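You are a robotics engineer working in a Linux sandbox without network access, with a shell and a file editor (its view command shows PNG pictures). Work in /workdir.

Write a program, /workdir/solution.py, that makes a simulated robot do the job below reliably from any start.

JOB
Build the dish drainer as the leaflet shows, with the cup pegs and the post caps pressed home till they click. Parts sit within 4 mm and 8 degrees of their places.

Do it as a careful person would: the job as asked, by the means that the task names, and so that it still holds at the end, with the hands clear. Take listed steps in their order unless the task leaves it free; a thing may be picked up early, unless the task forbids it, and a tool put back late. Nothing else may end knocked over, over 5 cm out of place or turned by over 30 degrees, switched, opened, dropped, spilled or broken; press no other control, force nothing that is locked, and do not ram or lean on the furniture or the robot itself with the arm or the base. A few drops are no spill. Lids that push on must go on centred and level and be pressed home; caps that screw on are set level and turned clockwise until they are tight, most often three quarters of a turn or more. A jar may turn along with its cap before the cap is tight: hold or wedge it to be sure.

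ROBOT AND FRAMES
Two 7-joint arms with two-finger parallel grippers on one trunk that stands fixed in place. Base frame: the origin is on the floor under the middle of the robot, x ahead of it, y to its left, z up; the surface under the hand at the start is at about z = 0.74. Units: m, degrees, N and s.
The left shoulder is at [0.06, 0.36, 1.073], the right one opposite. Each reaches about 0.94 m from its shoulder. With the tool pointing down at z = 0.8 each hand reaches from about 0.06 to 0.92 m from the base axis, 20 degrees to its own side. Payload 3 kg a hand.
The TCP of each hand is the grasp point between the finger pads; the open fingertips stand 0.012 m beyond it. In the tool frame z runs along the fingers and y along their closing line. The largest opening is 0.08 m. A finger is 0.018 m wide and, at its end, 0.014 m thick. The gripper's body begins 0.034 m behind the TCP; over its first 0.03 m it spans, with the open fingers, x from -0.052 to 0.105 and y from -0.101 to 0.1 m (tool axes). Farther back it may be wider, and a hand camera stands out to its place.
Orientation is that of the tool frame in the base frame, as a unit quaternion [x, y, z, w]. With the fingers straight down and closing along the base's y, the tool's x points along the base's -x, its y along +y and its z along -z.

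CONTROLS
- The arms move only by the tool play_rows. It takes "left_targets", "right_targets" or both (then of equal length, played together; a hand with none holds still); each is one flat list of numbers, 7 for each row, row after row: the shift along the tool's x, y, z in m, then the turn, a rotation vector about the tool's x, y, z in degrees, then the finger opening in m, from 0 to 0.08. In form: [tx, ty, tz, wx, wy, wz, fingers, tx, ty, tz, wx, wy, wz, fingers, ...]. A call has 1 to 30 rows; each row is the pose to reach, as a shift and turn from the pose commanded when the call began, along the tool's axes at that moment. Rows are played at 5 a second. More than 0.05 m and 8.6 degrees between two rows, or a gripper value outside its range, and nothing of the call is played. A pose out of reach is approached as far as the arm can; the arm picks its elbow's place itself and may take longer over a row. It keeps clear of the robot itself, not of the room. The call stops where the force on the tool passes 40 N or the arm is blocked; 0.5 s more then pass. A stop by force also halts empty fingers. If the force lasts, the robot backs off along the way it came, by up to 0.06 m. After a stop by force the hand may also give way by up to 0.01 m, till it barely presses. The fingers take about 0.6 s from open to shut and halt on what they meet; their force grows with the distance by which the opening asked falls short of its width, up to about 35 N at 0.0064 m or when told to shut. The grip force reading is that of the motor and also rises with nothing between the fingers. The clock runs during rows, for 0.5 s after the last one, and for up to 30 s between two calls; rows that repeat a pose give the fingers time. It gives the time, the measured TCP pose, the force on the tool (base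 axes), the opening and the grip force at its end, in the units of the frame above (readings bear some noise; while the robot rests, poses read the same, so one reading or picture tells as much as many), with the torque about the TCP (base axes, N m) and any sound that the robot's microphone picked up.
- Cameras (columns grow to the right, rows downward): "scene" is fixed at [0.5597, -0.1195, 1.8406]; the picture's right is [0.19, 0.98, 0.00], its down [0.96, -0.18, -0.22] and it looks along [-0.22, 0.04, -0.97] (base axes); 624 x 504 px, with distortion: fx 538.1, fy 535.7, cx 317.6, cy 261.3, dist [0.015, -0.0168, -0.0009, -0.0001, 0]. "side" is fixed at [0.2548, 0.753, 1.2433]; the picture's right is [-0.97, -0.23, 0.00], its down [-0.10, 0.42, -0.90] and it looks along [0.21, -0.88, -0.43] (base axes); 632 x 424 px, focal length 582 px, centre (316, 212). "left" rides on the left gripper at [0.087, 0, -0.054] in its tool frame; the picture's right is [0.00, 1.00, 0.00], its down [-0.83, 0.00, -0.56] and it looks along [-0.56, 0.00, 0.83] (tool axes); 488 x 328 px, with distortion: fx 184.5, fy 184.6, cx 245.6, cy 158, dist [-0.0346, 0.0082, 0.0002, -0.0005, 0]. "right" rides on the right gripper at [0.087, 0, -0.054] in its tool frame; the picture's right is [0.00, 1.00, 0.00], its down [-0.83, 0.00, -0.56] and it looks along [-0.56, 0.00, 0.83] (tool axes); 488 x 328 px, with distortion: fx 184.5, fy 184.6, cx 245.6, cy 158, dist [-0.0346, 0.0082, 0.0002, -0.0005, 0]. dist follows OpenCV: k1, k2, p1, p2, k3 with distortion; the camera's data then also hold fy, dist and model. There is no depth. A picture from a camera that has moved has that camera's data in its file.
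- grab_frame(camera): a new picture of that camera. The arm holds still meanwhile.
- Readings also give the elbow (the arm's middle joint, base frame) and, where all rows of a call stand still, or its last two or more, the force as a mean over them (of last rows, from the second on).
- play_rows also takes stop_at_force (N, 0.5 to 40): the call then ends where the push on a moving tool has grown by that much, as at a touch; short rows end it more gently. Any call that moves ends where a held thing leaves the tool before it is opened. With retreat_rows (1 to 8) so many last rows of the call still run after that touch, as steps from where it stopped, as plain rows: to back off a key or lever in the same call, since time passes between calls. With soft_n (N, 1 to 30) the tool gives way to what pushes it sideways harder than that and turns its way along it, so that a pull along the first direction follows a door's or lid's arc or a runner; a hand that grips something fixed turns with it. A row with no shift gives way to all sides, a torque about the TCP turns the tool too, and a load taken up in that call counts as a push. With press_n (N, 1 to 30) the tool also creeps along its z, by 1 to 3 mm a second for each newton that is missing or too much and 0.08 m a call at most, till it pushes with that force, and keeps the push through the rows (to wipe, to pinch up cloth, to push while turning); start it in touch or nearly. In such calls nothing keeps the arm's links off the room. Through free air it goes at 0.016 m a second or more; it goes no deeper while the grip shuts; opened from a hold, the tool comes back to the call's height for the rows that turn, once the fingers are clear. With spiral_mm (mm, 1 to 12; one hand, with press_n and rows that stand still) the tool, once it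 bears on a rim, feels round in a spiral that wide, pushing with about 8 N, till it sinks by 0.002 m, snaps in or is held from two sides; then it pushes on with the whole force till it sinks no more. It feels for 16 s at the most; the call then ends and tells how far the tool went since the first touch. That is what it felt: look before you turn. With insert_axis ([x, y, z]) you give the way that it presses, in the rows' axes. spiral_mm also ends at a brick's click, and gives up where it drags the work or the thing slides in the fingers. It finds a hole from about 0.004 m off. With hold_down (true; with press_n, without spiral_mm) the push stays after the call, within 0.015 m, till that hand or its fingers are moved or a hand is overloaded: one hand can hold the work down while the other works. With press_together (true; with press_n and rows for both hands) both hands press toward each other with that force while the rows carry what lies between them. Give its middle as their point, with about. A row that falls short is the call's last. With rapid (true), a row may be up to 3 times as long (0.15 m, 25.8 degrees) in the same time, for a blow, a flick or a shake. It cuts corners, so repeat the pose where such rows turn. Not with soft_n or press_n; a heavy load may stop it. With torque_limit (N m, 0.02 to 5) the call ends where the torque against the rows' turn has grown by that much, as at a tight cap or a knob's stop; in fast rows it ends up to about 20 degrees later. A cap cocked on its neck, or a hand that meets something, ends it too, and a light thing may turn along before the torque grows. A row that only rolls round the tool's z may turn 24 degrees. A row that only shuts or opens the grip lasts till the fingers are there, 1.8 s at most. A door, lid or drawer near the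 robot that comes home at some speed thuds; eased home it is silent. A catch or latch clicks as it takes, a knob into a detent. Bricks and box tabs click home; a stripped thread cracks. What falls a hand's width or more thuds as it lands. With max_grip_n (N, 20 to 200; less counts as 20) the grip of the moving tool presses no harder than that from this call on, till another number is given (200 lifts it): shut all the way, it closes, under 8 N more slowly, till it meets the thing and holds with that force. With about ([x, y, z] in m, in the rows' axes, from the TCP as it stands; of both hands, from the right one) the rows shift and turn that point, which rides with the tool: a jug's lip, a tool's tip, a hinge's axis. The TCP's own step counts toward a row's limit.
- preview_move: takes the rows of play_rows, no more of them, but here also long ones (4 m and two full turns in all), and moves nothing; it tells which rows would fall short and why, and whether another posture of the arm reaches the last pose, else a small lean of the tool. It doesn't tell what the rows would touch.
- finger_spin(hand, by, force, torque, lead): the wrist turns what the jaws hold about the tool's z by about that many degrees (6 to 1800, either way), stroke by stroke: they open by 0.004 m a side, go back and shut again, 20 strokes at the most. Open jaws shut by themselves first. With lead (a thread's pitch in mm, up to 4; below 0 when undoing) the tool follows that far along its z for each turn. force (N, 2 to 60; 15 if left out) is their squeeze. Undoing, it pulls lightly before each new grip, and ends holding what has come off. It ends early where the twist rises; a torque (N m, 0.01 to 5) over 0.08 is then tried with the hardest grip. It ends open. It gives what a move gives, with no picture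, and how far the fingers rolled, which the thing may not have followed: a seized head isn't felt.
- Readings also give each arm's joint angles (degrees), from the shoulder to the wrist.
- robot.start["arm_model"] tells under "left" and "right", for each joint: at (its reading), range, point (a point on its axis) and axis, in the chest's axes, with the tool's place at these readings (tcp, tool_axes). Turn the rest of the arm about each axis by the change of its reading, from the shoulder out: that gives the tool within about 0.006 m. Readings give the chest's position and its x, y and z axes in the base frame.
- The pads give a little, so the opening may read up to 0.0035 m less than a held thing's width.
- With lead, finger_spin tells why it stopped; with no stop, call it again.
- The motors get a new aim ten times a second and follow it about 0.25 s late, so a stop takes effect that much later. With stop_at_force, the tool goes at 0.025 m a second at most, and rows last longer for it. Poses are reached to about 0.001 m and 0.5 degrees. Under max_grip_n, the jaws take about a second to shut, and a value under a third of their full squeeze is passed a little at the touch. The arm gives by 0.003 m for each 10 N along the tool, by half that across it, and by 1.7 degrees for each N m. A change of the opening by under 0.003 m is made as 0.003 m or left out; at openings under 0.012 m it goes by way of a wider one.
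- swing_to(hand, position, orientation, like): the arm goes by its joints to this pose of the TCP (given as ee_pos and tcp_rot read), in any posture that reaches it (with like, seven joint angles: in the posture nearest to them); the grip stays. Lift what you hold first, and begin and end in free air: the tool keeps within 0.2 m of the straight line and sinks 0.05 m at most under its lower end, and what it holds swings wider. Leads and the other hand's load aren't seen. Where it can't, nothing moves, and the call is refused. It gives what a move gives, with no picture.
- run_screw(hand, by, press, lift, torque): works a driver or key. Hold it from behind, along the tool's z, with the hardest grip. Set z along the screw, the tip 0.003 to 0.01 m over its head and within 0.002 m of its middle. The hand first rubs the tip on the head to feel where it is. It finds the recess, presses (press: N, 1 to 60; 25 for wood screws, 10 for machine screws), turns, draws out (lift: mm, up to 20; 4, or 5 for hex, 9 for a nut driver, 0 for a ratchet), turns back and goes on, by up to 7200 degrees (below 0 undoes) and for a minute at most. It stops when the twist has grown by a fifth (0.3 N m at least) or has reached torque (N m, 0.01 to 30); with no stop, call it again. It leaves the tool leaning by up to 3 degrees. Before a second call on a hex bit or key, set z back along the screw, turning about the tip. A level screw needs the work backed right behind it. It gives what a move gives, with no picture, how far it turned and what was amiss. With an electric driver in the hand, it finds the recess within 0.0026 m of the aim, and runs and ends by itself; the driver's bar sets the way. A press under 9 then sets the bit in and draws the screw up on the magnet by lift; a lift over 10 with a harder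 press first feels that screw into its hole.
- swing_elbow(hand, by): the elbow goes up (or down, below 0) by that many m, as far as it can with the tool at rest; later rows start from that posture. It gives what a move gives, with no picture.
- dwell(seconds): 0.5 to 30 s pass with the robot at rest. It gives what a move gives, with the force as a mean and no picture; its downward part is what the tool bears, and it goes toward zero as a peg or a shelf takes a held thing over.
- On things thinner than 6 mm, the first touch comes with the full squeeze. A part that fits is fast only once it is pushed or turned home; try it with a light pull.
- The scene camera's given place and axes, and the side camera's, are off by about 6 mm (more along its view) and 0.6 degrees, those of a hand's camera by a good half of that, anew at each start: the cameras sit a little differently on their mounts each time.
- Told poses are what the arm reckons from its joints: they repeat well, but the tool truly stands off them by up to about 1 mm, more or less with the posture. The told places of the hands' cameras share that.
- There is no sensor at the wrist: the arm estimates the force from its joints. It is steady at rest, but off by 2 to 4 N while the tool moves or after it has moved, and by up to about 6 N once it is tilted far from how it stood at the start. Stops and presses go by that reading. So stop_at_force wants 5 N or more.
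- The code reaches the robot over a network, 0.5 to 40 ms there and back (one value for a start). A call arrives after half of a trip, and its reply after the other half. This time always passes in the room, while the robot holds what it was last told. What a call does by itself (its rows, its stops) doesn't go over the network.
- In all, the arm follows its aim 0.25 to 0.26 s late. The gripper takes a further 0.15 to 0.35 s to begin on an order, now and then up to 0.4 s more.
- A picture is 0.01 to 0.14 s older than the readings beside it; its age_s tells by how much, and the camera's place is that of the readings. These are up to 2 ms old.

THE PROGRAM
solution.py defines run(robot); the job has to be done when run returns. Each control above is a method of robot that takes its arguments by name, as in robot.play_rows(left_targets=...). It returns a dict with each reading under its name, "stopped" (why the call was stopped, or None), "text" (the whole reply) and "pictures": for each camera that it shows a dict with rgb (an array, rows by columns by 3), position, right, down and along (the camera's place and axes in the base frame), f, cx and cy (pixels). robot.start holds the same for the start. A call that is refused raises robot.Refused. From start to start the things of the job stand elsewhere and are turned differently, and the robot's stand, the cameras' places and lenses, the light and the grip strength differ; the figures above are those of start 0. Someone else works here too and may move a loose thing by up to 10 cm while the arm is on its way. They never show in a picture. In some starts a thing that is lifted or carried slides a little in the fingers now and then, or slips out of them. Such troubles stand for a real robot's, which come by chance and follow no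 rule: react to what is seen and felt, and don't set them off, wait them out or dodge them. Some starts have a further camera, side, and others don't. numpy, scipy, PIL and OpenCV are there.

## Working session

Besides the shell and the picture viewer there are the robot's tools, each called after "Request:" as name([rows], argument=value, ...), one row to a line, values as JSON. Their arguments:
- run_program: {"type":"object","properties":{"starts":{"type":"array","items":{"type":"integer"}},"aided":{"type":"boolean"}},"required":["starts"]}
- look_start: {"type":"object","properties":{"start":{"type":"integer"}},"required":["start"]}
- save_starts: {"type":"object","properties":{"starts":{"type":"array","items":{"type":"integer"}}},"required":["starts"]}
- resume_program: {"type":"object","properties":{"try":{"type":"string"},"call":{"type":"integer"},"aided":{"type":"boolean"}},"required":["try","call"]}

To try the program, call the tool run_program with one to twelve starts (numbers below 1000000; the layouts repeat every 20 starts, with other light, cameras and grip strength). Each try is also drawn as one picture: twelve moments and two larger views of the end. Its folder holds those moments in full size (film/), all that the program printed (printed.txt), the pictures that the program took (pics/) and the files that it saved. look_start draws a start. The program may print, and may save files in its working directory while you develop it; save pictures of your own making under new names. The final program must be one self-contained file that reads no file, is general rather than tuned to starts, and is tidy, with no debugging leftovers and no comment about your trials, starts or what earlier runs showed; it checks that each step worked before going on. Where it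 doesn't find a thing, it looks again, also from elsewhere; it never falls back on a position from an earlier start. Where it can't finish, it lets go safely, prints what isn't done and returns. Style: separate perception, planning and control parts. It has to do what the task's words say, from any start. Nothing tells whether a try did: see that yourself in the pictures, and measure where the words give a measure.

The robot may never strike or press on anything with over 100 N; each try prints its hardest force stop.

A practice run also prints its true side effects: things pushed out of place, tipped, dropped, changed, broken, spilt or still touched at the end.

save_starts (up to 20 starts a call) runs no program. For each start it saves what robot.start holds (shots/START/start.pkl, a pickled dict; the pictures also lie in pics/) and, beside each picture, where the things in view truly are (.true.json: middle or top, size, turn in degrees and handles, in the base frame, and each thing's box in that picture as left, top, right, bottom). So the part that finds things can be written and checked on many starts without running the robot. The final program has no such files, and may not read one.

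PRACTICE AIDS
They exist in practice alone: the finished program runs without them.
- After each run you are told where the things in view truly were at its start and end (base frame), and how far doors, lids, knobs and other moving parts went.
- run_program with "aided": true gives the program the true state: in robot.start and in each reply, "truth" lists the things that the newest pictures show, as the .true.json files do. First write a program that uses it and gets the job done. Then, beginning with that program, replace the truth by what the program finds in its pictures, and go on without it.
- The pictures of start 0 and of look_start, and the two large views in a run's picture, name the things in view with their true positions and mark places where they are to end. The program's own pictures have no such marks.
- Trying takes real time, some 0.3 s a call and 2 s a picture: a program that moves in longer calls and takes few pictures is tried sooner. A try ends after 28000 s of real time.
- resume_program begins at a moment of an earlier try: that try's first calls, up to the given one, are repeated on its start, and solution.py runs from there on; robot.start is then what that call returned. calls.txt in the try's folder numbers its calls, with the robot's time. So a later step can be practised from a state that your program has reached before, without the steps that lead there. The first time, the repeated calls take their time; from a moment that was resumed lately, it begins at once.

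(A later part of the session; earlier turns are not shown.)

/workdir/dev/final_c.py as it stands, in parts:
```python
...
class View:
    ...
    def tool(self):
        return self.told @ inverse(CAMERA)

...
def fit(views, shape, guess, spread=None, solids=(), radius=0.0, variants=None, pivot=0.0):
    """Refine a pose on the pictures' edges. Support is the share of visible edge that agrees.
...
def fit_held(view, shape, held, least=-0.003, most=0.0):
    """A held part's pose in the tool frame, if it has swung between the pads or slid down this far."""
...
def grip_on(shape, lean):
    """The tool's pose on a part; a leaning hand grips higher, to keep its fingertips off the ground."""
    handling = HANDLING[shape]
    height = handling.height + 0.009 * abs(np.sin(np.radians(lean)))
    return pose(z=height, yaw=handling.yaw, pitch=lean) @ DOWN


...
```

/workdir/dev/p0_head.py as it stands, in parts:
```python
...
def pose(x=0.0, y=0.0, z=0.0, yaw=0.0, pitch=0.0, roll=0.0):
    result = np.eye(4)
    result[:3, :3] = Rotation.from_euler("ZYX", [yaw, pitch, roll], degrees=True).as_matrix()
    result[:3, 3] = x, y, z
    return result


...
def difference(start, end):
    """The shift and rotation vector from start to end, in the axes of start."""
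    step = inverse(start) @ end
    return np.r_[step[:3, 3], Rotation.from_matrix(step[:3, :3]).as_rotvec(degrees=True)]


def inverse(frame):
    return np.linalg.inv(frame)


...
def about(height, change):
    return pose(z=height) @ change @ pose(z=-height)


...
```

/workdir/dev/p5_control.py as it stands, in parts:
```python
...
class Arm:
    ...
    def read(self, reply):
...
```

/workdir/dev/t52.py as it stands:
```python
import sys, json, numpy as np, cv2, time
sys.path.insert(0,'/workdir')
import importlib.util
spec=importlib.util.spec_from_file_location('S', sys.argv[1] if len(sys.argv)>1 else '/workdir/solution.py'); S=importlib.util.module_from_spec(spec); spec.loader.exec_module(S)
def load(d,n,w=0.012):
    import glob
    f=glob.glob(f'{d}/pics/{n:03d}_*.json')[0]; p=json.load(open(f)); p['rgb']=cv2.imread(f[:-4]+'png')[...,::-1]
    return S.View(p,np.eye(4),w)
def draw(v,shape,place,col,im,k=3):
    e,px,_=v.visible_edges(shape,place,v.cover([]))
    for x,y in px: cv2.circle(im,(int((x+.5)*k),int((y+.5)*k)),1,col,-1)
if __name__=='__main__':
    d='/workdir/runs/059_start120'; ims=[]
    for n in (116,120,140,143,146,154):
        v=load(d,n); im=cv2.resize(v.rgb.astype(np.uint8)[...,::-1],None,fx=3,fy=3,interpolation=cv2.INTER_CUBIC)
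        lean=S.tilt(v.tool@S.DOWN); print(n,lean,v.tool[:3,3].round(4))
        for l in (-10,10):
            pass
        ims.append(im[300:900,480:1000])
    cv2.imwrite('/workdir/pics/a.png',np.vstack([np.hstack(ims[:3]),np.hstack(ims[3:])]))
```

View /workdir/pics/a.png

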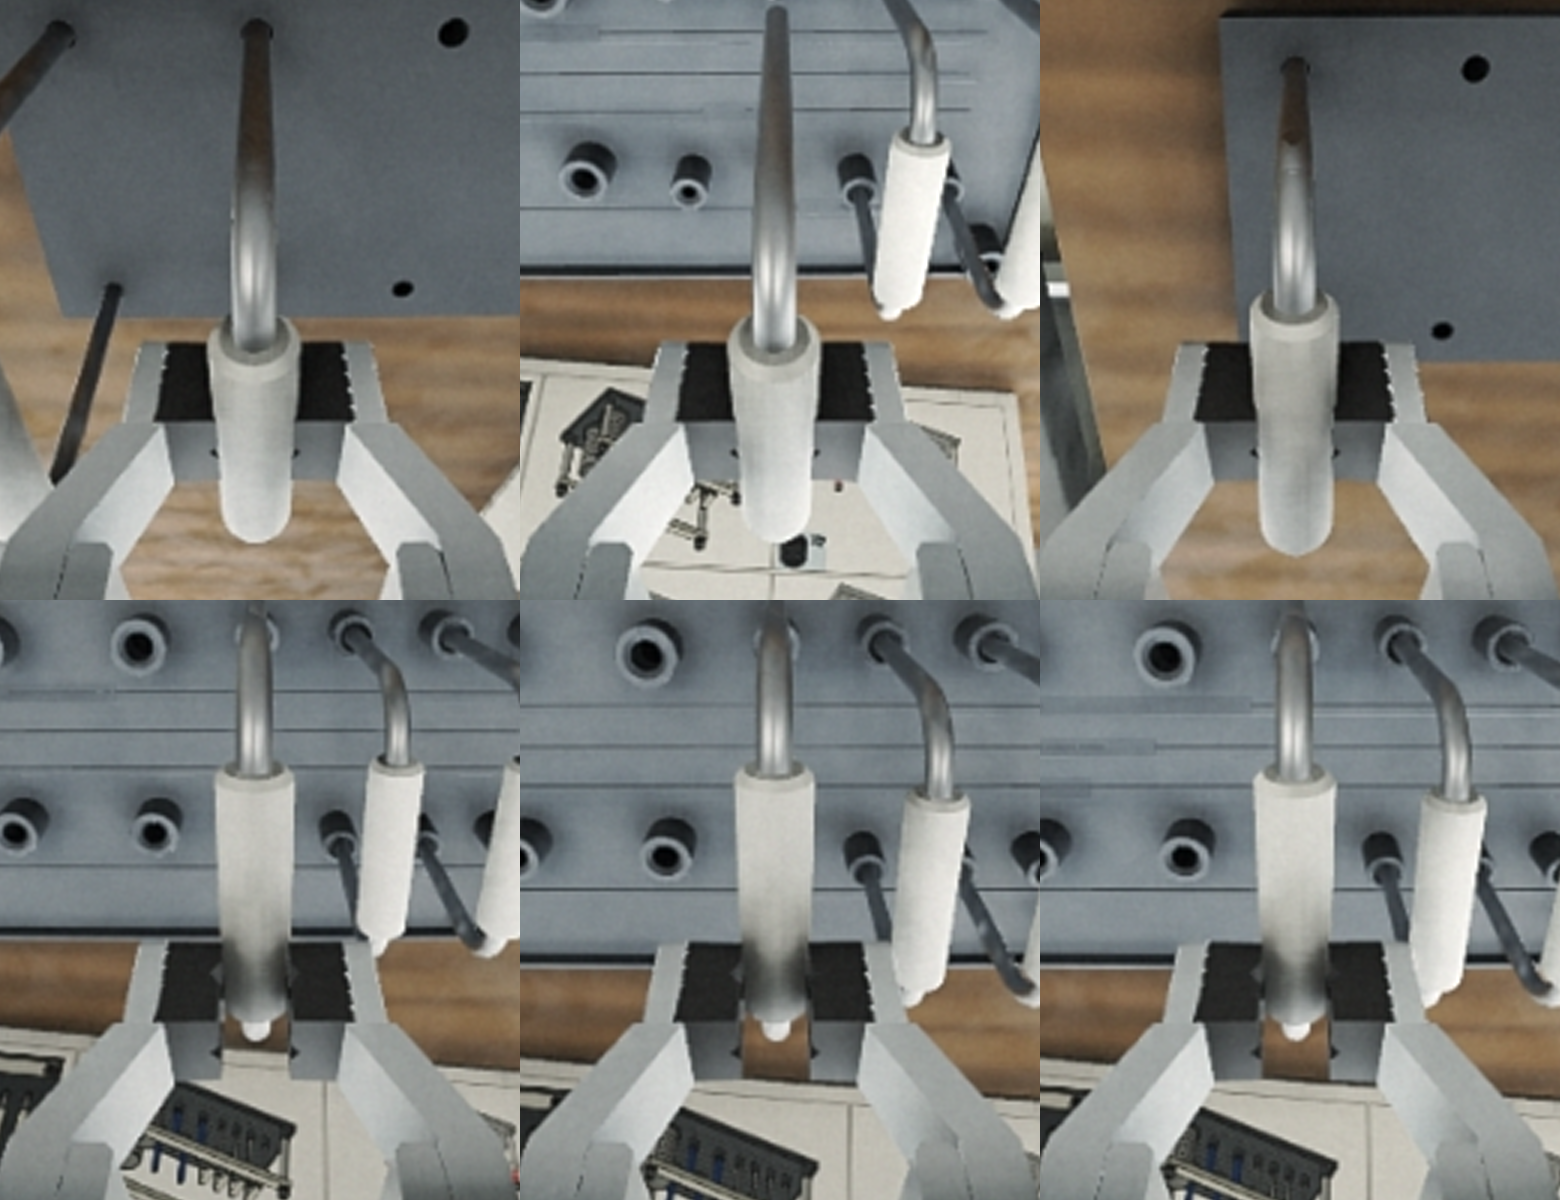

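```bash
cd /workdir && cat > dev/t53.py <<'EOF'
import sys; sys.argv=sys.argv[:1]
from t52 import *
d='/workdir/runs/059_start120'; ims=[]
for n,lean in ((116,0),(120,0),(140,None),(143,None),(146,None),(154,None)):
    v=load(d,n,0.012 if n<141 else 0.010)
    if lean is None:
        lean=max((10,-10),key=lambda l:(v.tool@S.inverse(S.grip_on(S.HOOP,l)))[2,2])
    held=S.inverse(S.grip_on(S.HOOP,lean))
    base=S.fit_held(v,S.HOOP,held)
    res=[]
    t=time.time()
    for slide in (0,.005,.01,.015):
      for pitch in (-15,-7,0,7,15):
        for x in (-.006,0,.006):
          g=v.tool@held@S.about(0.0875,S.pose(x,0,-slide,pitch=pitch))
          f=S.fit([v],S.HELD_HOOP,g,np.array([.003,3e-4,.003,3,4,.01]),pivot=0.0875)
          res.append(f)
    res.sort(key=lambda f:-f.support)
    print(n,lean,'now',round(base.support,2),base.count,round(time.time()-t,1))
    for f in res[:4]:
        dd=S.difference(v.tool@held@S.pose(z=0.0875),f.pose@S.pose(z=0.0875)); print('   ',round(f.support,2),f.count,(dd[:3]*1e3).round(1),dd[3:].round(1))
    im=cv2.resize(v.rgb.astype(np.uint8)[...,::-1],None,fx=3,fy=3,interpolation=cv2.INTER_CUBIC)
    draw(v,S.HOOP,res[0].pose,(0,0,255),im); draw(v,S.HOOP,v.tool@held,(0,255,0),im)
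    ims.append(im[200:900,480:1000])
cv2.imwrite('/workdir/pics/a.png',np.vstack([np.hstack(ims[:3]),np.hstack(ims[3:])]))
EOF
cd dev && python3 t53.py
```

```text
116 0 now 0.83 53 0.5
    0.98 49 [ -1.7  -0.4 -10. ] [ 0.  -6.8  0. ]
    0.96 50 [ -1.1  -0.4 -12.1] [ 0.1 -6.1  0. ]
    0.96 49 [ -1.1  -0.4 -10. ] [ 0.  -5.3  0. ]
    0.94 51 [ -1.8  -0.4 -12.6] [ 0.  -5.5  0. ]
120 0 now 0.96 53 0.7
    1.0 54 [ 3.3 -0.6  0.2] [0.2 1.1 0. ]
    1.0 52 [ 2.8 -0.6 -3. ] [0.2 1.  0. ]
    0.98 53 [-0.3 -0.6 -0.8] [ 0.1 -4.1  0. ]
    0.98 53 [ 1.  -0.6 -0.1] [ 0.2 -1.   0. ]
140 10 now 0.88 50 0.5
    0.94 51 [-0.9 -0.7  1.4] [-0.  -3.1  0. ]
    0.9 51 [-2.4 -0.6 -2.4] [-0.1 -5.5 -0. ]
    0.9 50 [-2.2 -0.6  0.7] [-0.2 -5.  -0. ]
    0.88 52 [-3.  -0.6 -4.4] [-0.2 -6.7 -0. ]
143 10 now 0.44 50 0.5
    0.86 51 [ -5.5  -0.1 -22. ] [-0.3  1.4  0. ]
    0.82 51 [ -4.    0.1 -22.4] [-0.7  5.1  0. ]
    0.78 58 [ -3.7   0.1 -19.1] [-1.2 -2.6 -0.1]
    0.75 55 [  0.3   0.2 -18.6] [-1.3 -2.3 -0.1]
146 10 now 0.5 50 0.5
    0.81 52 [ -2.8   0.2 -22.5] [-0.7  4.8  0. ]
    0.77 53 [ -4.3   0.1 -21.1] [-0.6  0.2 -0. ]
    0.69 54 [  1.    0.3 -16. ] [-1.4 -2.5 -0.1]
    0.66 58 [ -2.8   0.3 -14.9] [-1.3 -4.3 -0.1]
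154 10 now 0.52 50 0.5
    0.92 51 [ -4.3  -0.  -22.1] [-0.3  4.6  0. ]
    0.87 53 [ -6.4  -0.  -18.8] [-0.4  0.2  0. ]
    0.71 51 [ -3.8  -0.2 -16.2] [0.1 1.7 0. ]
    0.69 52 [ -1.8   0.3 -11.6] [-1.3 -2.  -0.1]
```

View /workdir/pics/a.png

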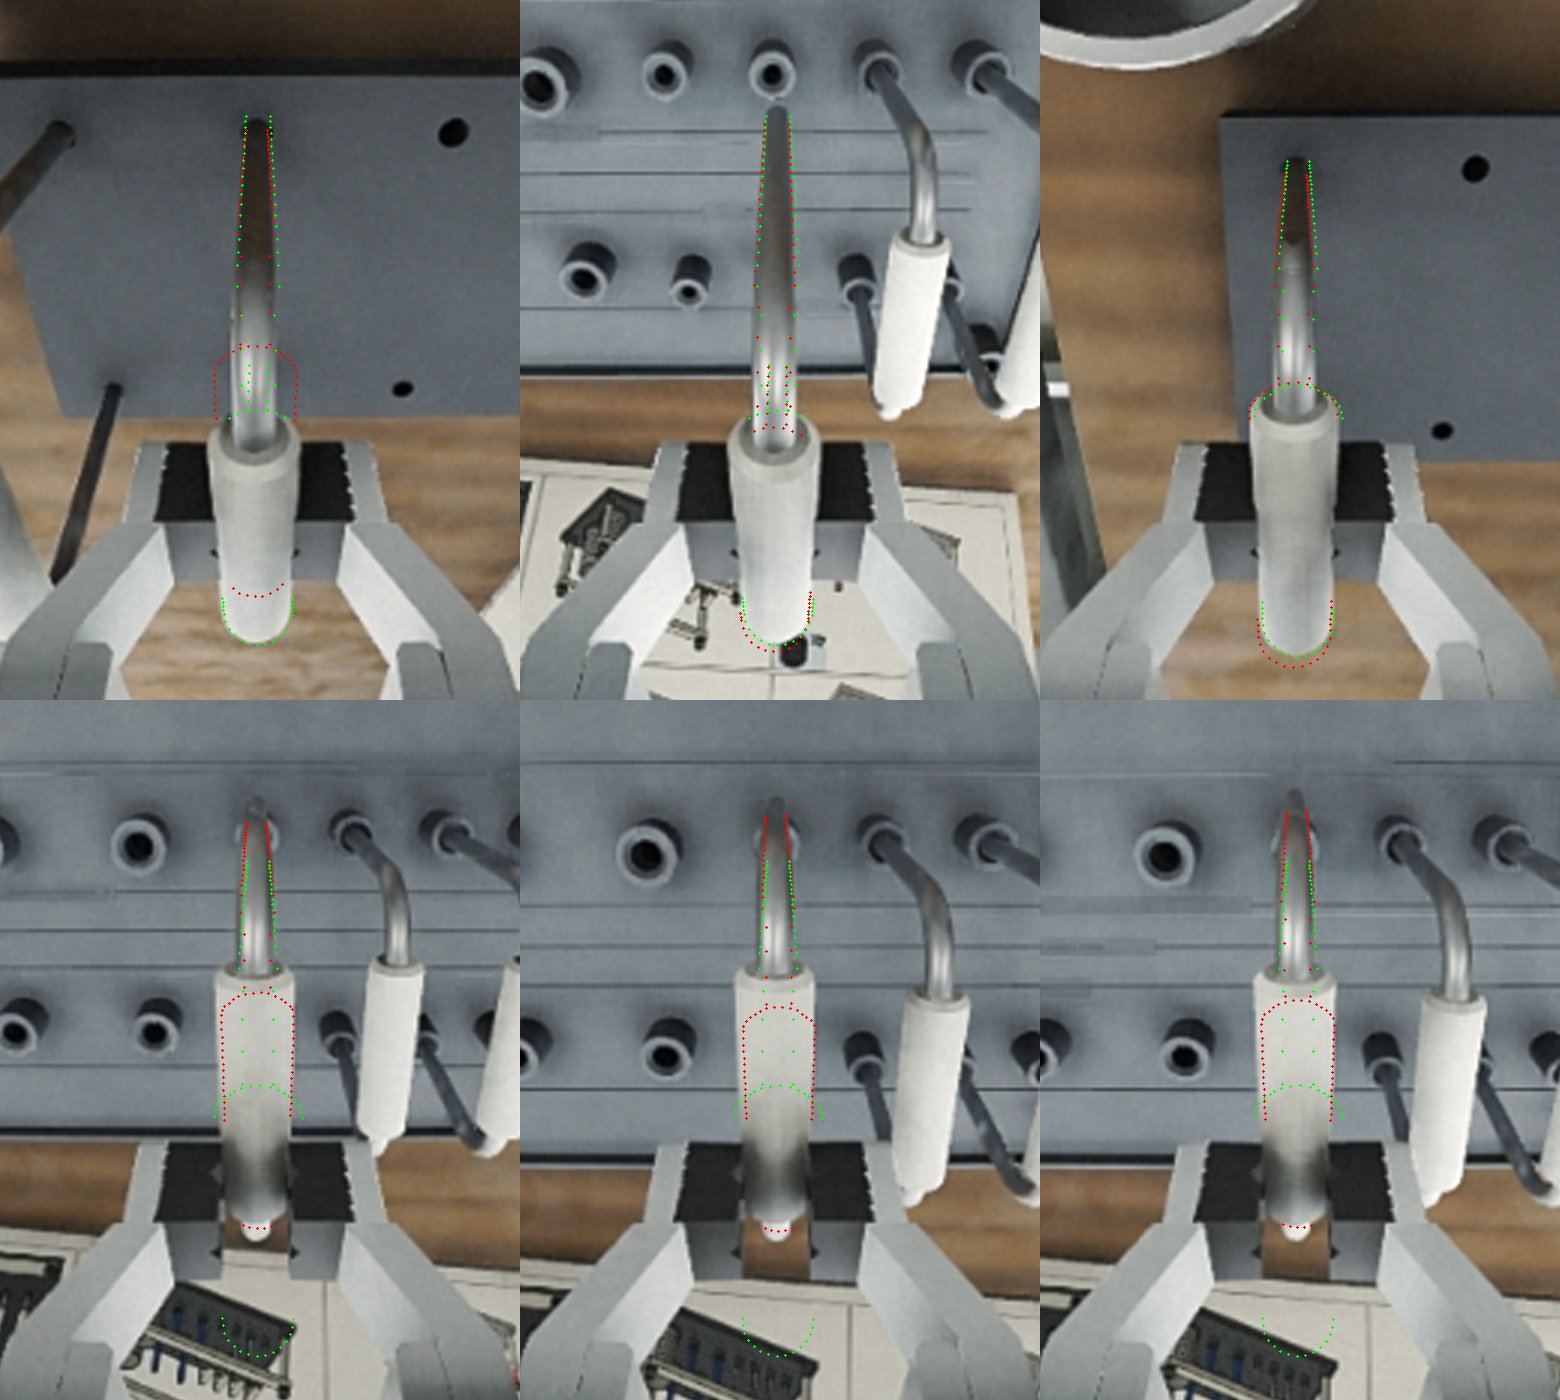

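```bash
cd /workdir && cat > dev/t54.py <<'EOF'
import glob,pickle,numpy as np,collections,os
W=collections.defaultdict(list)
for f in sorted(glob.glob('/workdir/runs/0[0-9]*/h[0-9][0-9][0-9].pkl')):
    try:
        name,held,tag=pickle.load(open(f,'rb'))
        if name!='plate hoop': continue
        p=pickle.load(open(f.replace('/h','/v'),'rb'))
    except Exception as e: continue
    W[f.split('/')[3]].append((int(f[-7:-4]),round(p['w']*1e3,1),tag))
a=np.array([w for v in W.values() for _,w,_ in v]); print(len(W),len(a),np.percentile(a,[0,.1,1,5,50,95,100]))
for k,v in W.items():
    if min(w for _,w,_ in v)<11.3: print(k,[(n,w) for n,w,_ in v if w<11.3])
print(collections.Counter(a))
EOF
python3 dev/t54.py; grep -n "debug_hold" dev/p[2-6]*.py
```

```text
104 1713 [11.4 11.4 11.4 11.5 11.7 12.  12.3]
Counter({np.float64(11.6): 394, np.float64(11.5): 363, np.float64(11.7): 346, np.float64(11.8): 245, np.float64(11.9): 210, np.float64(11.4): 52, np.float64(12.0): 41, np.float64(12.1): 35, np.float64(12.2): 22, np.float64(12.3): 5})
dev/p6_job.py:288:        debug_hold(view, shape, arm.load.pose, 'grip')  # DEBUG
dev/p6_job.py:332:        debug_hold(view, shape, held, 'hold')  # DEBUG
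```

```bash
cd /workdir && cat > dev/t55.py <<'EOF'
import sys; sys.argv=sys.argv[:1]
from t52 import *
d='/workdir/runs/059_start120'; ims=[]
for n in (143,149,152,161,164,173,175,178,180,182,185,187):
    v=load(d,n); im=cv2.resize(v.rgb.astype(np.uint8)[...,::-1],None,fx=2,fy=2,interpolation=cv2.INTER_CUBIC)[60:620,290:690].copy()
    cv2.putText(im,'%d z=%.4f'%(n,v.tool[2,3]),(5,20),0,.7,(0,0,255),2); ims.append(im); print(n,v.tool[:3,3].round(4))
cv2.imwrite('/workdir/pics/a.png',np.vstack([np.hstack(ims[i:i+4]) for i in (0,4,8)]))
EOF
cd dev && python3 t55.py; sed -n 1486,1527p ../solution.py; sed -n 1718,1783p ../solution.py;  sed -n 1977,2006p ../solution.py
```

```text
143 [ 0.4974 -0.066   0.8919]
149 [ 0.4995 -0.0655  0.8503]
152 [ 0.4968 -0.0664  0.893 ]
161 [ 0.4971 -0.0592  0.8401]
164 [ 0.4987 -0.067   0.8931]
173 [ 0.4979 -0.0661  0.8901]
175 [ 0.4986 -0.0663  0.9805]
178 [ 0.5319 -0.0661  0.9949]
180 [0.4236 0.0305 0.9962]
182 [0.5797 0.0541 0.9948]
185 [ 0.5794 -0.186   0.9952]
187 [ 0.424  -0.1618  0.9962]
def way_to_lay(shape, held):
    """The cost and the tool's pose for letting go of a part low over the table, upright if it can stand."""
    ways, fingers = [], finger_boxes(0.03)
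    rolls = (45, -45) if shape is RAIL else ()
    for pitch, roll in [(pitch, 0) for pitch in range(-20, 61, 10)] + [(0, roll) for roll in rolls]:
        tool = aimed(0, 0, 0, 0, pitch, roll)
        part = Thing(shape, tool @ held)
        foot = part.points[:, 2].min()
        lowest = min(foot, underside(fingers, tool) - 0.001, underside(HAND, tool) - 0.006)
        slant = abs(wrap(tilt(part.pose), 180 if shape is RAIL else 360))
        if shape in (CAP, RAIL) or (shape is POT and slant < 10):
            cost = max(slant - 25, slant / 10) / 10
        else:
            cost = (part.middle[2] - lowest) * 40
        ways.append((cost + (foot - lowest) * 40 + abs(pitch) / 100, at_height(tool, TABLE - lowest)))
    return min(ways, key=lambda way: way[0])


def plan_laying_down(world, side, load, width, barred):
    """The tool's pose from which to let go of a load, at a free place that both hands reach."""
    part = way_to_lay(load.shape, load.pose)[1] @ load.pose
    x, y, _ = part[:3, 1 if load.shape is RAIL else 2]
    facing = wrap(heading(world.base), 180) - np.degrees(np.arctan2(y, x))
    turns = (90, -90) if load.shape is RAIL else (0, 45, -45, 90, -90, 180)
    starts, tops = [pose(0.33, 0, 0, facing + turn) @ part for turn in turns], world.tops()
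    lying = grasps(Thing(load.shape, part), SIDES) if tilt(part) > 60 else []
    retakes = [grasp for grasp in lying if grasp.handed and not grasp.skew][:6]

    def easy_to_retake(place):
        near, laid = around(tops, place), Thing(load.shape, shifted(place, z=0.002))
        return any(strain(grasp.side, place @ grasp.grip) < EASY
                   and grasp_cost(grasp._replace(part=laid), near, world.clutter)[0] < EASY for grasp in retakes)

    for margin, choosy in ((0.05, retakes), (0.03, retakes), (0.03, False), (0.012, False)):
        for place in itertools.islice(free_places(world, load, starts, 0.28, margin), 300):
            tool = place @ inverse(load.pose)
            cost = strain(side, tool) + crowding(side, tool, width, around(tops, tool), world.clutter)[0]
            if cost < HARD and not is_barred(side, tool, barred) and (not choosy or easy_to_retake(place)):
                return tool
    return None


def clear_heights(world, tools, load=None):
    """For each pose, the TCP's height at which the hand and its load clear what lies under and near them."""
    tops, step = np.r_[world.tops(), world.clutter], 0.004
    ground = np.full(table_grid(step, 0).shape[:2], TABLE + 0.01, np.float32)
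    np.maximum.at(ground, cells(tops, step), tops[:, 2])
    ground = cv2.dilate(ground, cv2.getStructuringElement(cv2.MORPH_ELLIPSE, (11, 11)))
    carried = np.r_[HAND_POINTS, load.points] if load else HAND_POINTS
    hanging = [carry(at_height(tool, 0), carried) for tool in tools]
    return np.array([(ground[cells(points, step)] - points[:, 2]).max() for points in hanging]) + 0.035


def over_all(world, tool, load=None):
    """The pose, raised if need be to clear what lies under it."""
    return at_height(tool, max(tool[2, 3], clear_heights(world, [tool], load)[0])) if world else tool


def plan_views(world, side, point, height, spread):
    """Poses that show a point from several sides; the hand keeps back from what would force it up."""
    tools = []
    for x, y in point[:2] + spread * np.array([(-0.3, 0), (-1.2, 0.8), (0.1, 1), (0.1, -1), (-1.2, -0.8)]):
        choices = {back: over_all(world, viewpoint(side, x - back, y, height, 0, 15 - 200 * back))
                   for back in (0, 0.05, 0.1)}
        tools.append(choices[min(choices, key=lambda back: (choices[back] @ CAMERA)[2, 3] + 0.7 * back)])
    return tools


def plan_route(world, side, start, end):
    """The corners of a way for a load: round tall things, among which a fallen part is out of reach."""
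    tops = np.r_[world.tops(), world.clutter]
    tall = cKDTree(tops[tops[:, 2] > TABLE + 0.06, :2])
    facing = pose(*world.base[:2, 3], 1.0, wrap(heading(world.base), 180))
    lane = [facing @ pose(x, y) @ DOWN for x, y in LANE]
    lane = [tool[:2, 3] for tool in lane if 0.22 < stretch(side, tool) < 0.66]
    detours = [lane[first:last][::way] for first in range(len(lane)) for last in range(first, len(lane) + 1)
               for way in (1, -1)]

    def cost(corners):
        points = track(corners)
        return (1 + 5 * np.clip(2 - tall.query(points)[0] / 0.04, 0, 1)).sum()

    return min(([start[:2, 3], *detour, end[:2, 3]] for detour in detours), key=cost)


def plan_way(world, side, start, end, load, direct):
    """Poses that lead up, across and down to the end; a load is carried as low as the things on its way allow."""
    corners = [start[:2, 3], end[:2, 3]]
    if load and load.shape not in (HOOP, RAIL) and not direct:
        corners = plan_route(world, side, start, end)
    angles = np.linspace(tool_angles(side, start), tool_angles(side, end), len(corners))
    height = max(start[2, 3], end[2, 3])
    way = [aimed(*corner, height, *angle) for corner, angle in zip(corners, angles)]
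    tools = [within_reach(side, tool, 0.012) for tool in way[:1] + path(side, way, 0.025)]
    heights = clear_heights(world, tools, load) if world else np.zeros(len(tools))
    if not load:
        return [within_reach(side, at_height(tool, max(height, *heights)), 0.012) for tool in way] + [end]
    heights[[0, -1]] = np.maximum(heights[[0, -1]], (start[2, 3], end[2, 3]))
    ramps = 0.025 * np.abs(np.arange(len(tools)) - np.arange(len(tools))[:, None])
    return [at_height(tool, z) for tool, z in zip(tools, (heights - ramps).max(1))] + [end]


# ---------------------------------------------------------------------------
# Control
# ---------------------------------------------------------------------------

UPPER_ROLL, LOWER_ROLL, WRIST_BEND, HAND_ROLL = 2, 4, 5, 6

    def park(self, arm):
        """Bring a hand out of the way; a level one first goes forward, round its own shoulder."""
        goal, sign = parking(arm.side), SIDES[arm.side]
        if apart(arm.tool, goal) < 0.02 and not arm.twisted:
            return
        if tilt(arm.aim @ DOWN) > 70:
            self.hover(arm, shifted(arm.aim, 0.08, 0.1 * sign))
            self.travel(arm, aimed(0.5, 0.4 * sign, 1.08, -60 * sign))
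        if not self.travel(arm, goal) or arm.twisted:
            arm.move(at_height(arm.aim, max(arm.aim[2, 3], goal[2, 3])))
            arm.swing_free([PARKED, *STRETCHED])
            if apart(arm.tool, goal) > 0.03 and not self.travel(arm, goal):
                raise Trouble("the hand did not get out of the way")
        arm.raise_elbow()

    def travel(self, arm, goal):
        """Go to the goal over all things; False if the arm was stopped, or fell short twice."""
        for direct in (False, True):
            if arm.move(*plan_way(self.world, arm.side, arm.aim, goal, arm.load, direct)) or arm.stopped:
                return not arm.stopped
            if arm.flipped:
                arm.unwind()
            arm.raise_elbow()
        return False

    def hover(self, arm, goal):
        """Travel to the goal, or to as far over it as the things under it ask."""
        return self.travel(arm, over_all(self.world, goal, arm.load))

    def take_over(self, side):
```

View /workdir/pics/a.png

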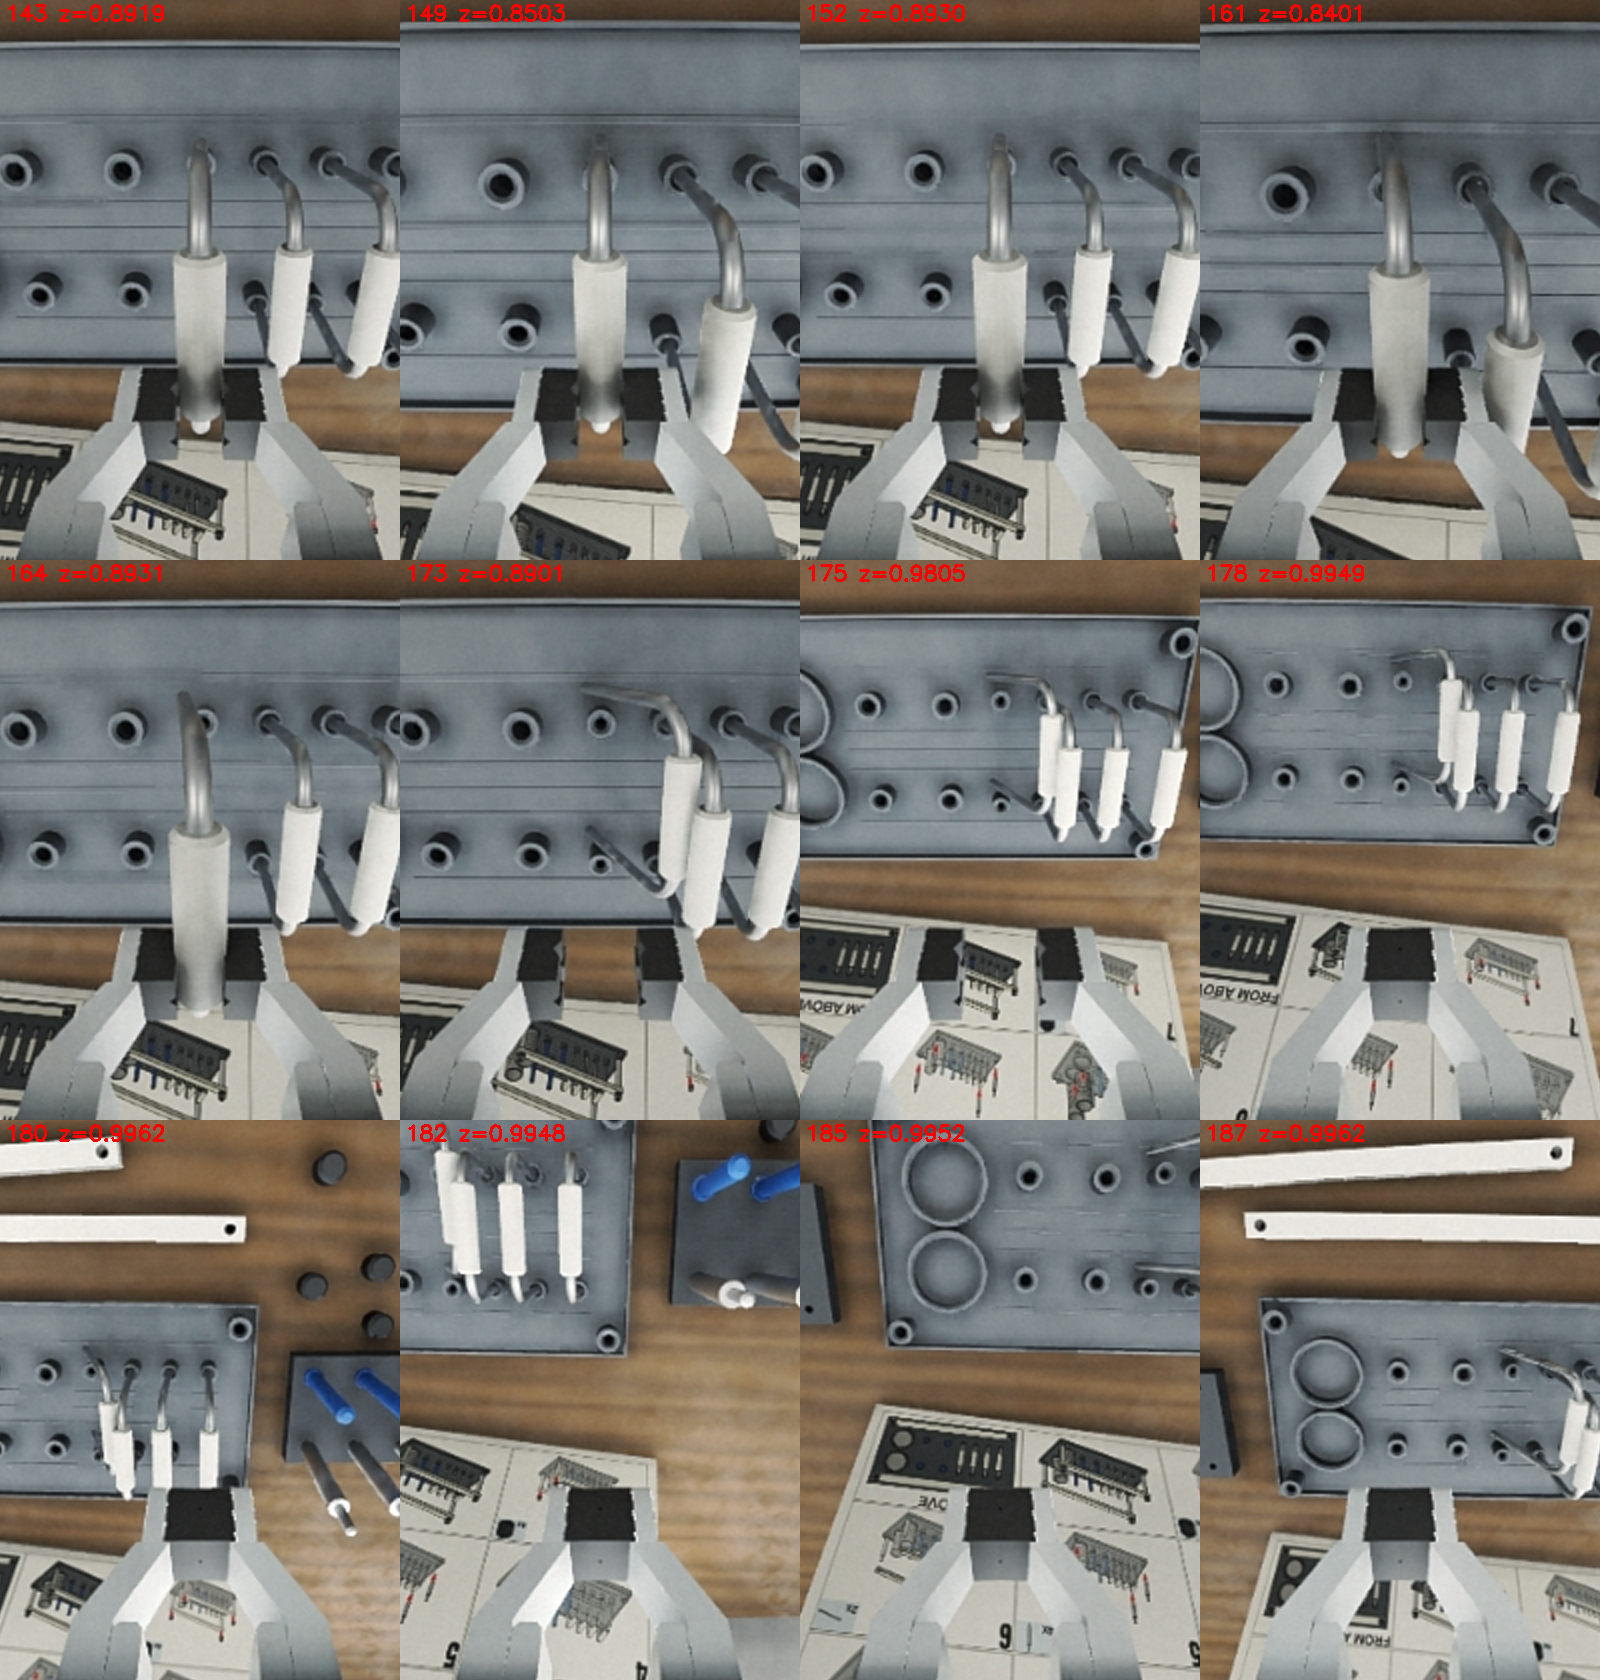

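```bash
cd /workdir && sed -n 320,336p dev/p6_job.py; sed -n 280,292p dev/p6_job.py; cat > dev/t56.py <<'EOF'
import glob,pickle,numpy as np,collections,os
D=[]
for d in sorted(glob.glob('/workdir/runs/0[0-9]*')):
    g=None
    for f in sorted(glob.glob(d+'/h[0-9][0-9][0-9].pkl')):
        try:
            name,held,tag=pickle.load(open(f,'rb'))
            if name!='plate hoop': g=None; continue
            p=pickle.load(open(f.replace('/h','/v'),'rb'))
        except Exception as e: continue
        if tag=='grip': g=p['w']
        elif g: D.append((round((p['w']-g)*1e3,1),f))
print(sorted(collections.Counter(float(x) for x,_ in D).items())); print(sorted(D)[:8])
EOF
python3 dev/t56.py; grep -h -i " hold" runs/04[0-1]*/log.txt | head -8; ls runs | tail -60 | tr '\n' ' '; nproc
```

```text
        self.world.loose.remove(part)
        arm.load = Thing(part.shape, inverse(arm.tool) @ skewing(arm.tool, grasp.skew) @ part.pose)
        arm.look()  # DEBUG
        if not arm.move(shifted(arm.aim, z=0.05), step=0.005, stop_at_force=12):
            arm.move(goal, step=0.005, stop_at_force=7)
            arm.release(grasp.opening)
            raise Missed(part.shape, part.middle)

    def check_hold(self, arm, view):
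        """The held part's pose in the tool frame, as it is now."""
        shape, held = arm.load.shape, arm.load.pose
        handling = HANDLING[shape]
        debug_hold(view, shape, held, 'hold')  # DEBUG
        if shape is POST and arm.width < handling.width - 0.005:
            found = fit_held(view, shape, held, 0.015, 0.044)
        elif handling.swing or handling.slide:
            found = fit_held(view, shape, held, -0.003, handling.slide)
            giver.release(giver.width + 0.016)
            giver.move(giver.aim @ pose(z=-0.06), step=0.01)
        else:
            self.world.loose.remove(part)
        view = arm.look()
        arm.load = Thing(shape, settled(inverse(view.tool) @ place, plan.grip))
        arm.origin = arm.aim if shape in IN_RACK and not giver else None
        debug_arm_drop(arm, plan.part, giver)  # DEBUG
        debug_hold(view, shape, arm.load.pose, 'grip')  # DEBUG
        arm.lift(0.03, step=0.015)

    def refit(self, part, views):
        found = fit_fallen(views, part.model, part.pose, self.world.screens(part))
[(-0.4, 17), (-0.3, 14), (-0.2, 10), (-0.1, 17), (0.0, 1197), (0.2, 3), (0.3, 5)]
[(-0.4, '/workdir/runs/015_start15/h020.pkl'), (-0.4, '/workdir/runs/015_start15/h021.pkl'), (-0.4, '/workdir/runs/022_start8/h019.pkl'), (-0.4, '/workdir/runs/022_start8/h020.pkl'), (-0.4, '/workdir/runs/022_start8/h021.pkl'), (-0.4, '/workdir/runs/036_start15/h019.pkl'), (-0.4, '/workdir/runs/036_start15/h020.pkl'), (-0.4, '/workdir/runs/036_start15/h021.pkl')]
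019    hold 0.0117 [0.01 0.22 -0.01 -0.18 -0 -0] 0.88
020    hold 0.0117 [0.03 0.13 -0.01 -0 -0 0] 0.88
021    hold 0.0117 [0.02 0.19 -0.01 -1.16 -0 -0] 0.82
027    hold 0.0116 [0.02 0.11 -0 0.59 -0 0] 0.91
028    hold 0.0116 [0.01 0.2 0.01 0.48 -0 -0] 0.87
029    hold 0.0116 [0 0.17 0 0.14 -0 -0] 0.94
035    hold 0.0115 [0.01 0.25 0 0.48 -0 0] 0.88
036    hold 0.0115 [-0.01 0.15 0.01 0.59 0 0] 0.87
039_start64 039_start65 039_start66 039_start67 040_start200 040_start201 040_start202 040_start203 040_start204 040_start205 041_start200 042_start68 042_start69 042_start70 042_start71 042_start72 042_start73 042_start74 042_start75 042_start76 042_start77 042_start78 042_start79 043_start78 044_start78 045_start78 046_start78 047_start78 048_start78 049_start78 050_start80 050_start81 050_start82 050_start83 050_start84 050_start85 050_start86 050_start87 050_start88 050_start89 050_start90 050_start91 051_start83 052_start83 053_start83 054_start83 055_start85 056_start85 057_start85 058_start83 059_start120 059_start121 059_start92 059_start93 059_start94 059_start95 059_start96 059_start97 059_start98 059_start99 2
```

```bash
cd /workdir && sed -n 336,345p dev/p6_job.py; cat > dev/t57.py <<'EOF'
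import glob,numpy as np
R=[]
for d in sorted(glob.glob('/workdir/runs/0[2-9]*')):
    try: L=open(d+'/log.txt').read().splitlines()
    except: continue
    for l in L:
        t=l.split()
        if len(t)>3 and t[1]=='hold':
            try: w=float(t[2]); s=float(t[-1])
            except: continue
            if 0.009<w<0.0126: R.append((s,w,d[14:],t[0]))
s=np.array([r[0] for r in R]); print(len(s),np.percentile(s,[0,.2,1,5,50])); print(sorted(R)[:15])
EOF
python3 dev/t57.py; cp solution.py dev/keep_c.py; cat > solution.py <<'EOF'
def run(robot):
    print({k: v for k, v in robot.start.items() if k.startswith("right_")}, robot.start.get("text"))
EOF
```

```text
            found = fit_held(view, shape, held, -0.003, handling.slide)
        else:
            return held
        note('   hold', round(arm.width, 4), difference(held @ pose(z=handling.height), found.pose @ pose(z=handling.height)) * [1e3, 1e3, 1e3, 1, 1, 1], round(found.support, 2))  # DEBUG
        return found.pose if found.support > 0.45 else held

    # -- putting

    def line_up(self, arm, plan, index):
        """Bring the held part to just over its place; gives the tool's pose that would seat it."""
1197 [0.47    0.51784 0.5696  0.63    0.83   ]
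[(0.47, 0.0116, '036_start7', '210'), (0.51, 0.0118, '022_start8', '035'), (0.51, 0.0118, '026_start16', '027'), (0.53, 0.0116, '036_start7', '209'), (0.53, 0.0118, '037_start55', '021'), (0.54, 0.0118, '022_start10', '048'), (0.54, 0.0119, '022_start6', '050'), (0.54, 0.0119, '033_start32', '037'), (0.55, 0.0116, '040_start201', '050'), (0.55, 0.0117, '024_start14', '049'), (0.56, 0.0115, '022_start3', '033'), (0.56, 0.0117, '026_start14', '033'), (0.57, 0.0115, '022_start3', '032'), (0.57, 0.0115, '022_start3', '036'), (0.57, 0.0116, '036_start7', '235')]
```

Request:
resume_program(try="059_start120", call=142)

```text
start 120: the program ran to its end; ended at 288 s after 0 calls; force stops 0; side effects: dr hoop3 is still touched; picture: runs/060_start120/film.png
truly, at the start (base frame, m): drainer base middle [0.497, -0.105, 0.755], turned -91.0 degrees; plate hoop middle [0.516, -0.351, 0.791], turned -90.0 degrees; corner post middle [0.536, 0.269, 0.809], turned -90.0 degrees; plate hoop middle [0.516, -0.397, 0.791], turned -90.0 degrees; corner post middle [0.536, 0.223, 0.809], turned -90.0 degrees; plate hoop middle [0.516, -0.443, 0.791], turned -90.0 degrees; corner post middle [0.536, 0.177, 0.809], turned -90.0 degrees; plate hoop middle [0.516, -0.489, 0.791], turned -90.0 degrees; corner post middle [0.536, 0.131, 0.809], turned -90.0 degrees; cutlery pot middle [0.367, -0.387, 0.79], turned -129.0 degrees; side rail middle [0.293, -0.209, 0.747], turned -87.0 degrees; cutlery pot middle [0.418, -0.504, 0.79], turned 91.0 degrees; side rail middle [0.338, -0.111, 0.747], turned -91.0 degrees; cup peg middle [0.466, 0.269, 0.792], turned -90.0 degrees; post cap middle [0.371, 0.18, 0.749], turned -102.0 degrees; cup peg middle [0.466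, 0.223, 0.792], turned -90.0 degrees
truly, at the end (base frame, m): drainer base middle [0.498, -0.105, 0.755], turned -91.0 degrees; plate hoop middle [0.501, 0.035, 0.797], turned -91.0 degrees; corner post middle [0.536, 0.269, 0.809], turned -90.0 degrees; plate hoop middle [0.5, 0.001, 0.797], turned -91.0 degrees; corner post middle [0.536, 0.223, 0.809], turned -90.0 degrees; plate hoop middle [0.499, -0.031, 0.797], turned -91.0 degrees; corner post middle [0.536, 0.177, 0.809], turned -90.0 degrees; plate hoop middle [0.482, -0.07, 0.797], turned -91.0 degrees; corner post middle [0.536, 0.131, 0.809], turned -90.0 degrees; cutlery pot middle [0.367, -0.387, 0.79], turned -129.0 degrees; side rail middle [0.293, -0.209, 0.747], turned -87.0 degrees; cutlery pot middle [0.418, -0.504, 0.79], turned 91.0 degrees; side rail middle [0.338, -0.111, 0.747], turned -91.0 degrees; cup peg middle [0.466, 0.269, 0.792], turned -90.0 degrees; post cap middle [0.371, 0.18, 0.749], turned -102.0 degrees; cup peg middle [0.466, 0.223, 0.792], turned -90.0 degrees
{'right_ee_pos': [0.4993, -0.0664, 0.8405], 'right_tcp_rot': [0.008, 0.996, 0.002, -0.088], 'right_contact_force': [1.2, -0.8, 0.6], 'right_wrist_torque': [0.15, 0.16, 0.21], 'right_gripper_width': 0.0117, 'right_grip_force': 29.7, 'right_joint angles': [14.3, 22.9, 18.1, 125.4, -2.2, 41.2, 34.1], 'right_elbow': [0.2429, -0.287, 1.334]} time: 288.0
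left_ee_pos: [0.3769, 0.6798, 1.0794]
left_tcp_rot: [-0.003, 1.0, -0.001, 0.002]
left_contact_force: [-0.3, -0.3, 0.8]
left_wrist_torque: [0.17, -0.01, -0.01]
left_gripper_width: 0.0
left_grip_force: 23.4
left_joint angles: [-31.6, -17.6, -12.9, 135.9, -4.1, 61.2, -41.6]
left_elbow: [0.0339, 0.3658, 1.3989]
right_ee_pos: [0.4993, -0.0664, 0.8405]
right_tcp_rot: [0.008, 0.996, 0.002, -0.088]
right_contact_force: [1.2, -0.8, 0.6]
right_wrist_torque: [0.15, 0.16, 0.21]
right_gripper_width: 0.0117
right_grip_force: 29.7
right_joint angles: [14.3, 22.9, 18.1, 125.4, -2.2, 41.2, 34.1]
right_elbow: [0.2429, -0.287, 1.334]
right joints allow a turn about the tool's z of: [90.0, -280.0]
chest position: [-0.0001, 0.0001, 1.0731]
chest axes: [[1.0, 0.0, 0.0], [0.0, 1.0, 0.0], [0.0, 0.0, 1.0]]
stopped in row 16 (right hand): the force on the tool changed by as much as was asked; the commanded pose now lies on the row's line, as far along as the tool got
```

```bash
cd /workdir && cp dev/final_c.py solution.py && cmp solution.py dev/keep_c.py
```

```text
(no output)
```

```bash
cd /workdir && sed -n 112,130p runs/059_start120/calls.txt; cat > solution.py <<'EOF'
def run(robot):
    print(robot.start.get("text"))
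    robot.grab_frame(camera="right")
    robot.grab_frame(camera="side")
EOF
```

```text
112 229.1 s play_rows
113 229.1 s grab_frame
114 230.1 s play_rows
115 232.8 s play_rows
116 234.3 s play_rows
117 234.3 s grab_frame
118 235.7 s play_rows
119 240.8 s play_rows
120 240.8 s grab_frame
121 242.7 s play_rows
122 242.7 s grab_frame
123 244.5 s play_rows
124 247.5 s play_rows
125 247.6 s grab_frame
126 249.9 s play_rows
127 251.3 s play_rows
128 251.3 s grab_frame
129 253.4 s play_rows
130 253.4 s grab_frame
```

Request:
resume_program(try="059_start120", call=123)

```text
start 120: the program ran to its end; ended at 245 s after 2 calls; force stops 0; side effects: dr hoop3 is still touched; picture: runs/061_start120/film.png
truly, at the start (base frame, m): drainer base middle [0.497, -0.105, 0.755], turned -91.0 degrees; plate hoop middle [0.516, -0.351, 0.791], turned -90.0 degrees; corner post middle [0.536, 0.269, 0.809], turned -90.0 degrees; plate hoop middle [0.516, -0.397, 0.791], turned -90.0 degrees; corner post middle [0.536, 0.223, 0.809], turned -90.0 degrees; plate hoop middle [0.516, -0.443, 0.791], turned -90.0 degrees; corner post middle [0.536, 0.177, 0.809], turned -90.0 degrees; plate hoop middle [0.516, -0.489, 0.791], turned -90.0 degrees; corner post middle [0.536, 0.131, 0.809], turned -90.0 degrees; cutlery pot middle [0.367, -0.387, 0.79], turned -129.0 degrees; side rail middle [0.293, -0.209, 0.747], turned -87.0 degrees; cutlery pot middle [0.418, -0.504, 0.79], turned 91.0 degrees; side rail middle [0.338, -0.111, 0.747], turned -91.0 degrees; cup peg middle [0.466, 0.269, 0.792], turned -90.0 degrees; post cap middle [0.371, 0.18, 0.749], turned -102.0 degrees; cup peg middle [0.466, 0.223, 0.792], turned -90.0 degrees
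truly, at the end (base frame, m): drainer base middle [0.497, -0.105, 0.755], turned -91.0 degrees; plate hoop middle [0.501, 0.035, 0.797], turned -91.0 degrees; corner post middle [0.536, 0.269, 0.809], turned -90.0 degrees; plate hoop middle [0.5, 0.001, 0.797], turned -91.0 degrees; corner post middle [0.536, 0.223, 0.809], turned -90.0 degrees; plate hoop middle [0.499, -0.033, 0.797], turned -91.0 degrees; corner post middle [0.536, 0.177, 0.809], turned -90.0 degrees; plate hoop middle [0.485, -0.066, 0.819], turned -91.0 degrees; corner post middle [0.536, 0.131, 0.809], turned -90.0 degrees; cutlery pot middle [0.367, -0.387, 0.79], turned -129.0 degrees; side rail middle [0.293, -0.209, 0.747], turned -87.0 degrees; cutlery pot middle [0.418, -0.504, 0.79], turned 91.0 degrees; side rail middle [0.338, -0.111, 0.747], turned -91.0 degrees; cup peg middle [0.466, 0.269, 0.792], turned -90.0 degrees; post cap middle [0.371, 0.18, 0.749], turned -102.0 degrees; cup peg middle [0.466, 0.223, 0.792], turned -90.0 degrees
time: 244.5
left_ee_pos: [0.3769, 0.6798, 1.0794]
left_tcp_rot: [-0.003, 1.0, -0.001, 0.002]
left_contact_force: [-1.4, -0.5, 1.8]
left_wrist_torque: [-0.06, -0.17, 0.18]
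left_gripper_width: 0.0
left_grip_force: 23.4
left_joint angles: [-31.6, -17.6, -12.9, 135.9, -4.1, 61.2, -41.6]
left_elbow: [0.0339, 0.3658, 1.3989]
right_ee_pos: [0.4991, -0.0669, 0.8732]
right_tcp_rot: [0.009, 0.996, 0.001, -0.09]
right_contact_force: [3.6, -1.4, 0.4]
right_wrist_torque: [0.01, 0.25, -0.15]
right_gripper_width: 0.0115
right_grip_force: 29.7
right_joint angles: [12.2, 19.0, 20.3, 125.3, -1.3, 45.4, 34.0]
right_elbow: [0.2259, -0.295, 1.347]
right joints allow a turn about the tool's z of: [90.0, -280.0]
chest position: [-0.0001, 0.0001, 1.0731]
chest axes: [[1.0, 0.0, 0.0], [0.0, 1.0, 0.0], [0.0, 0.0, 1.0]]
```

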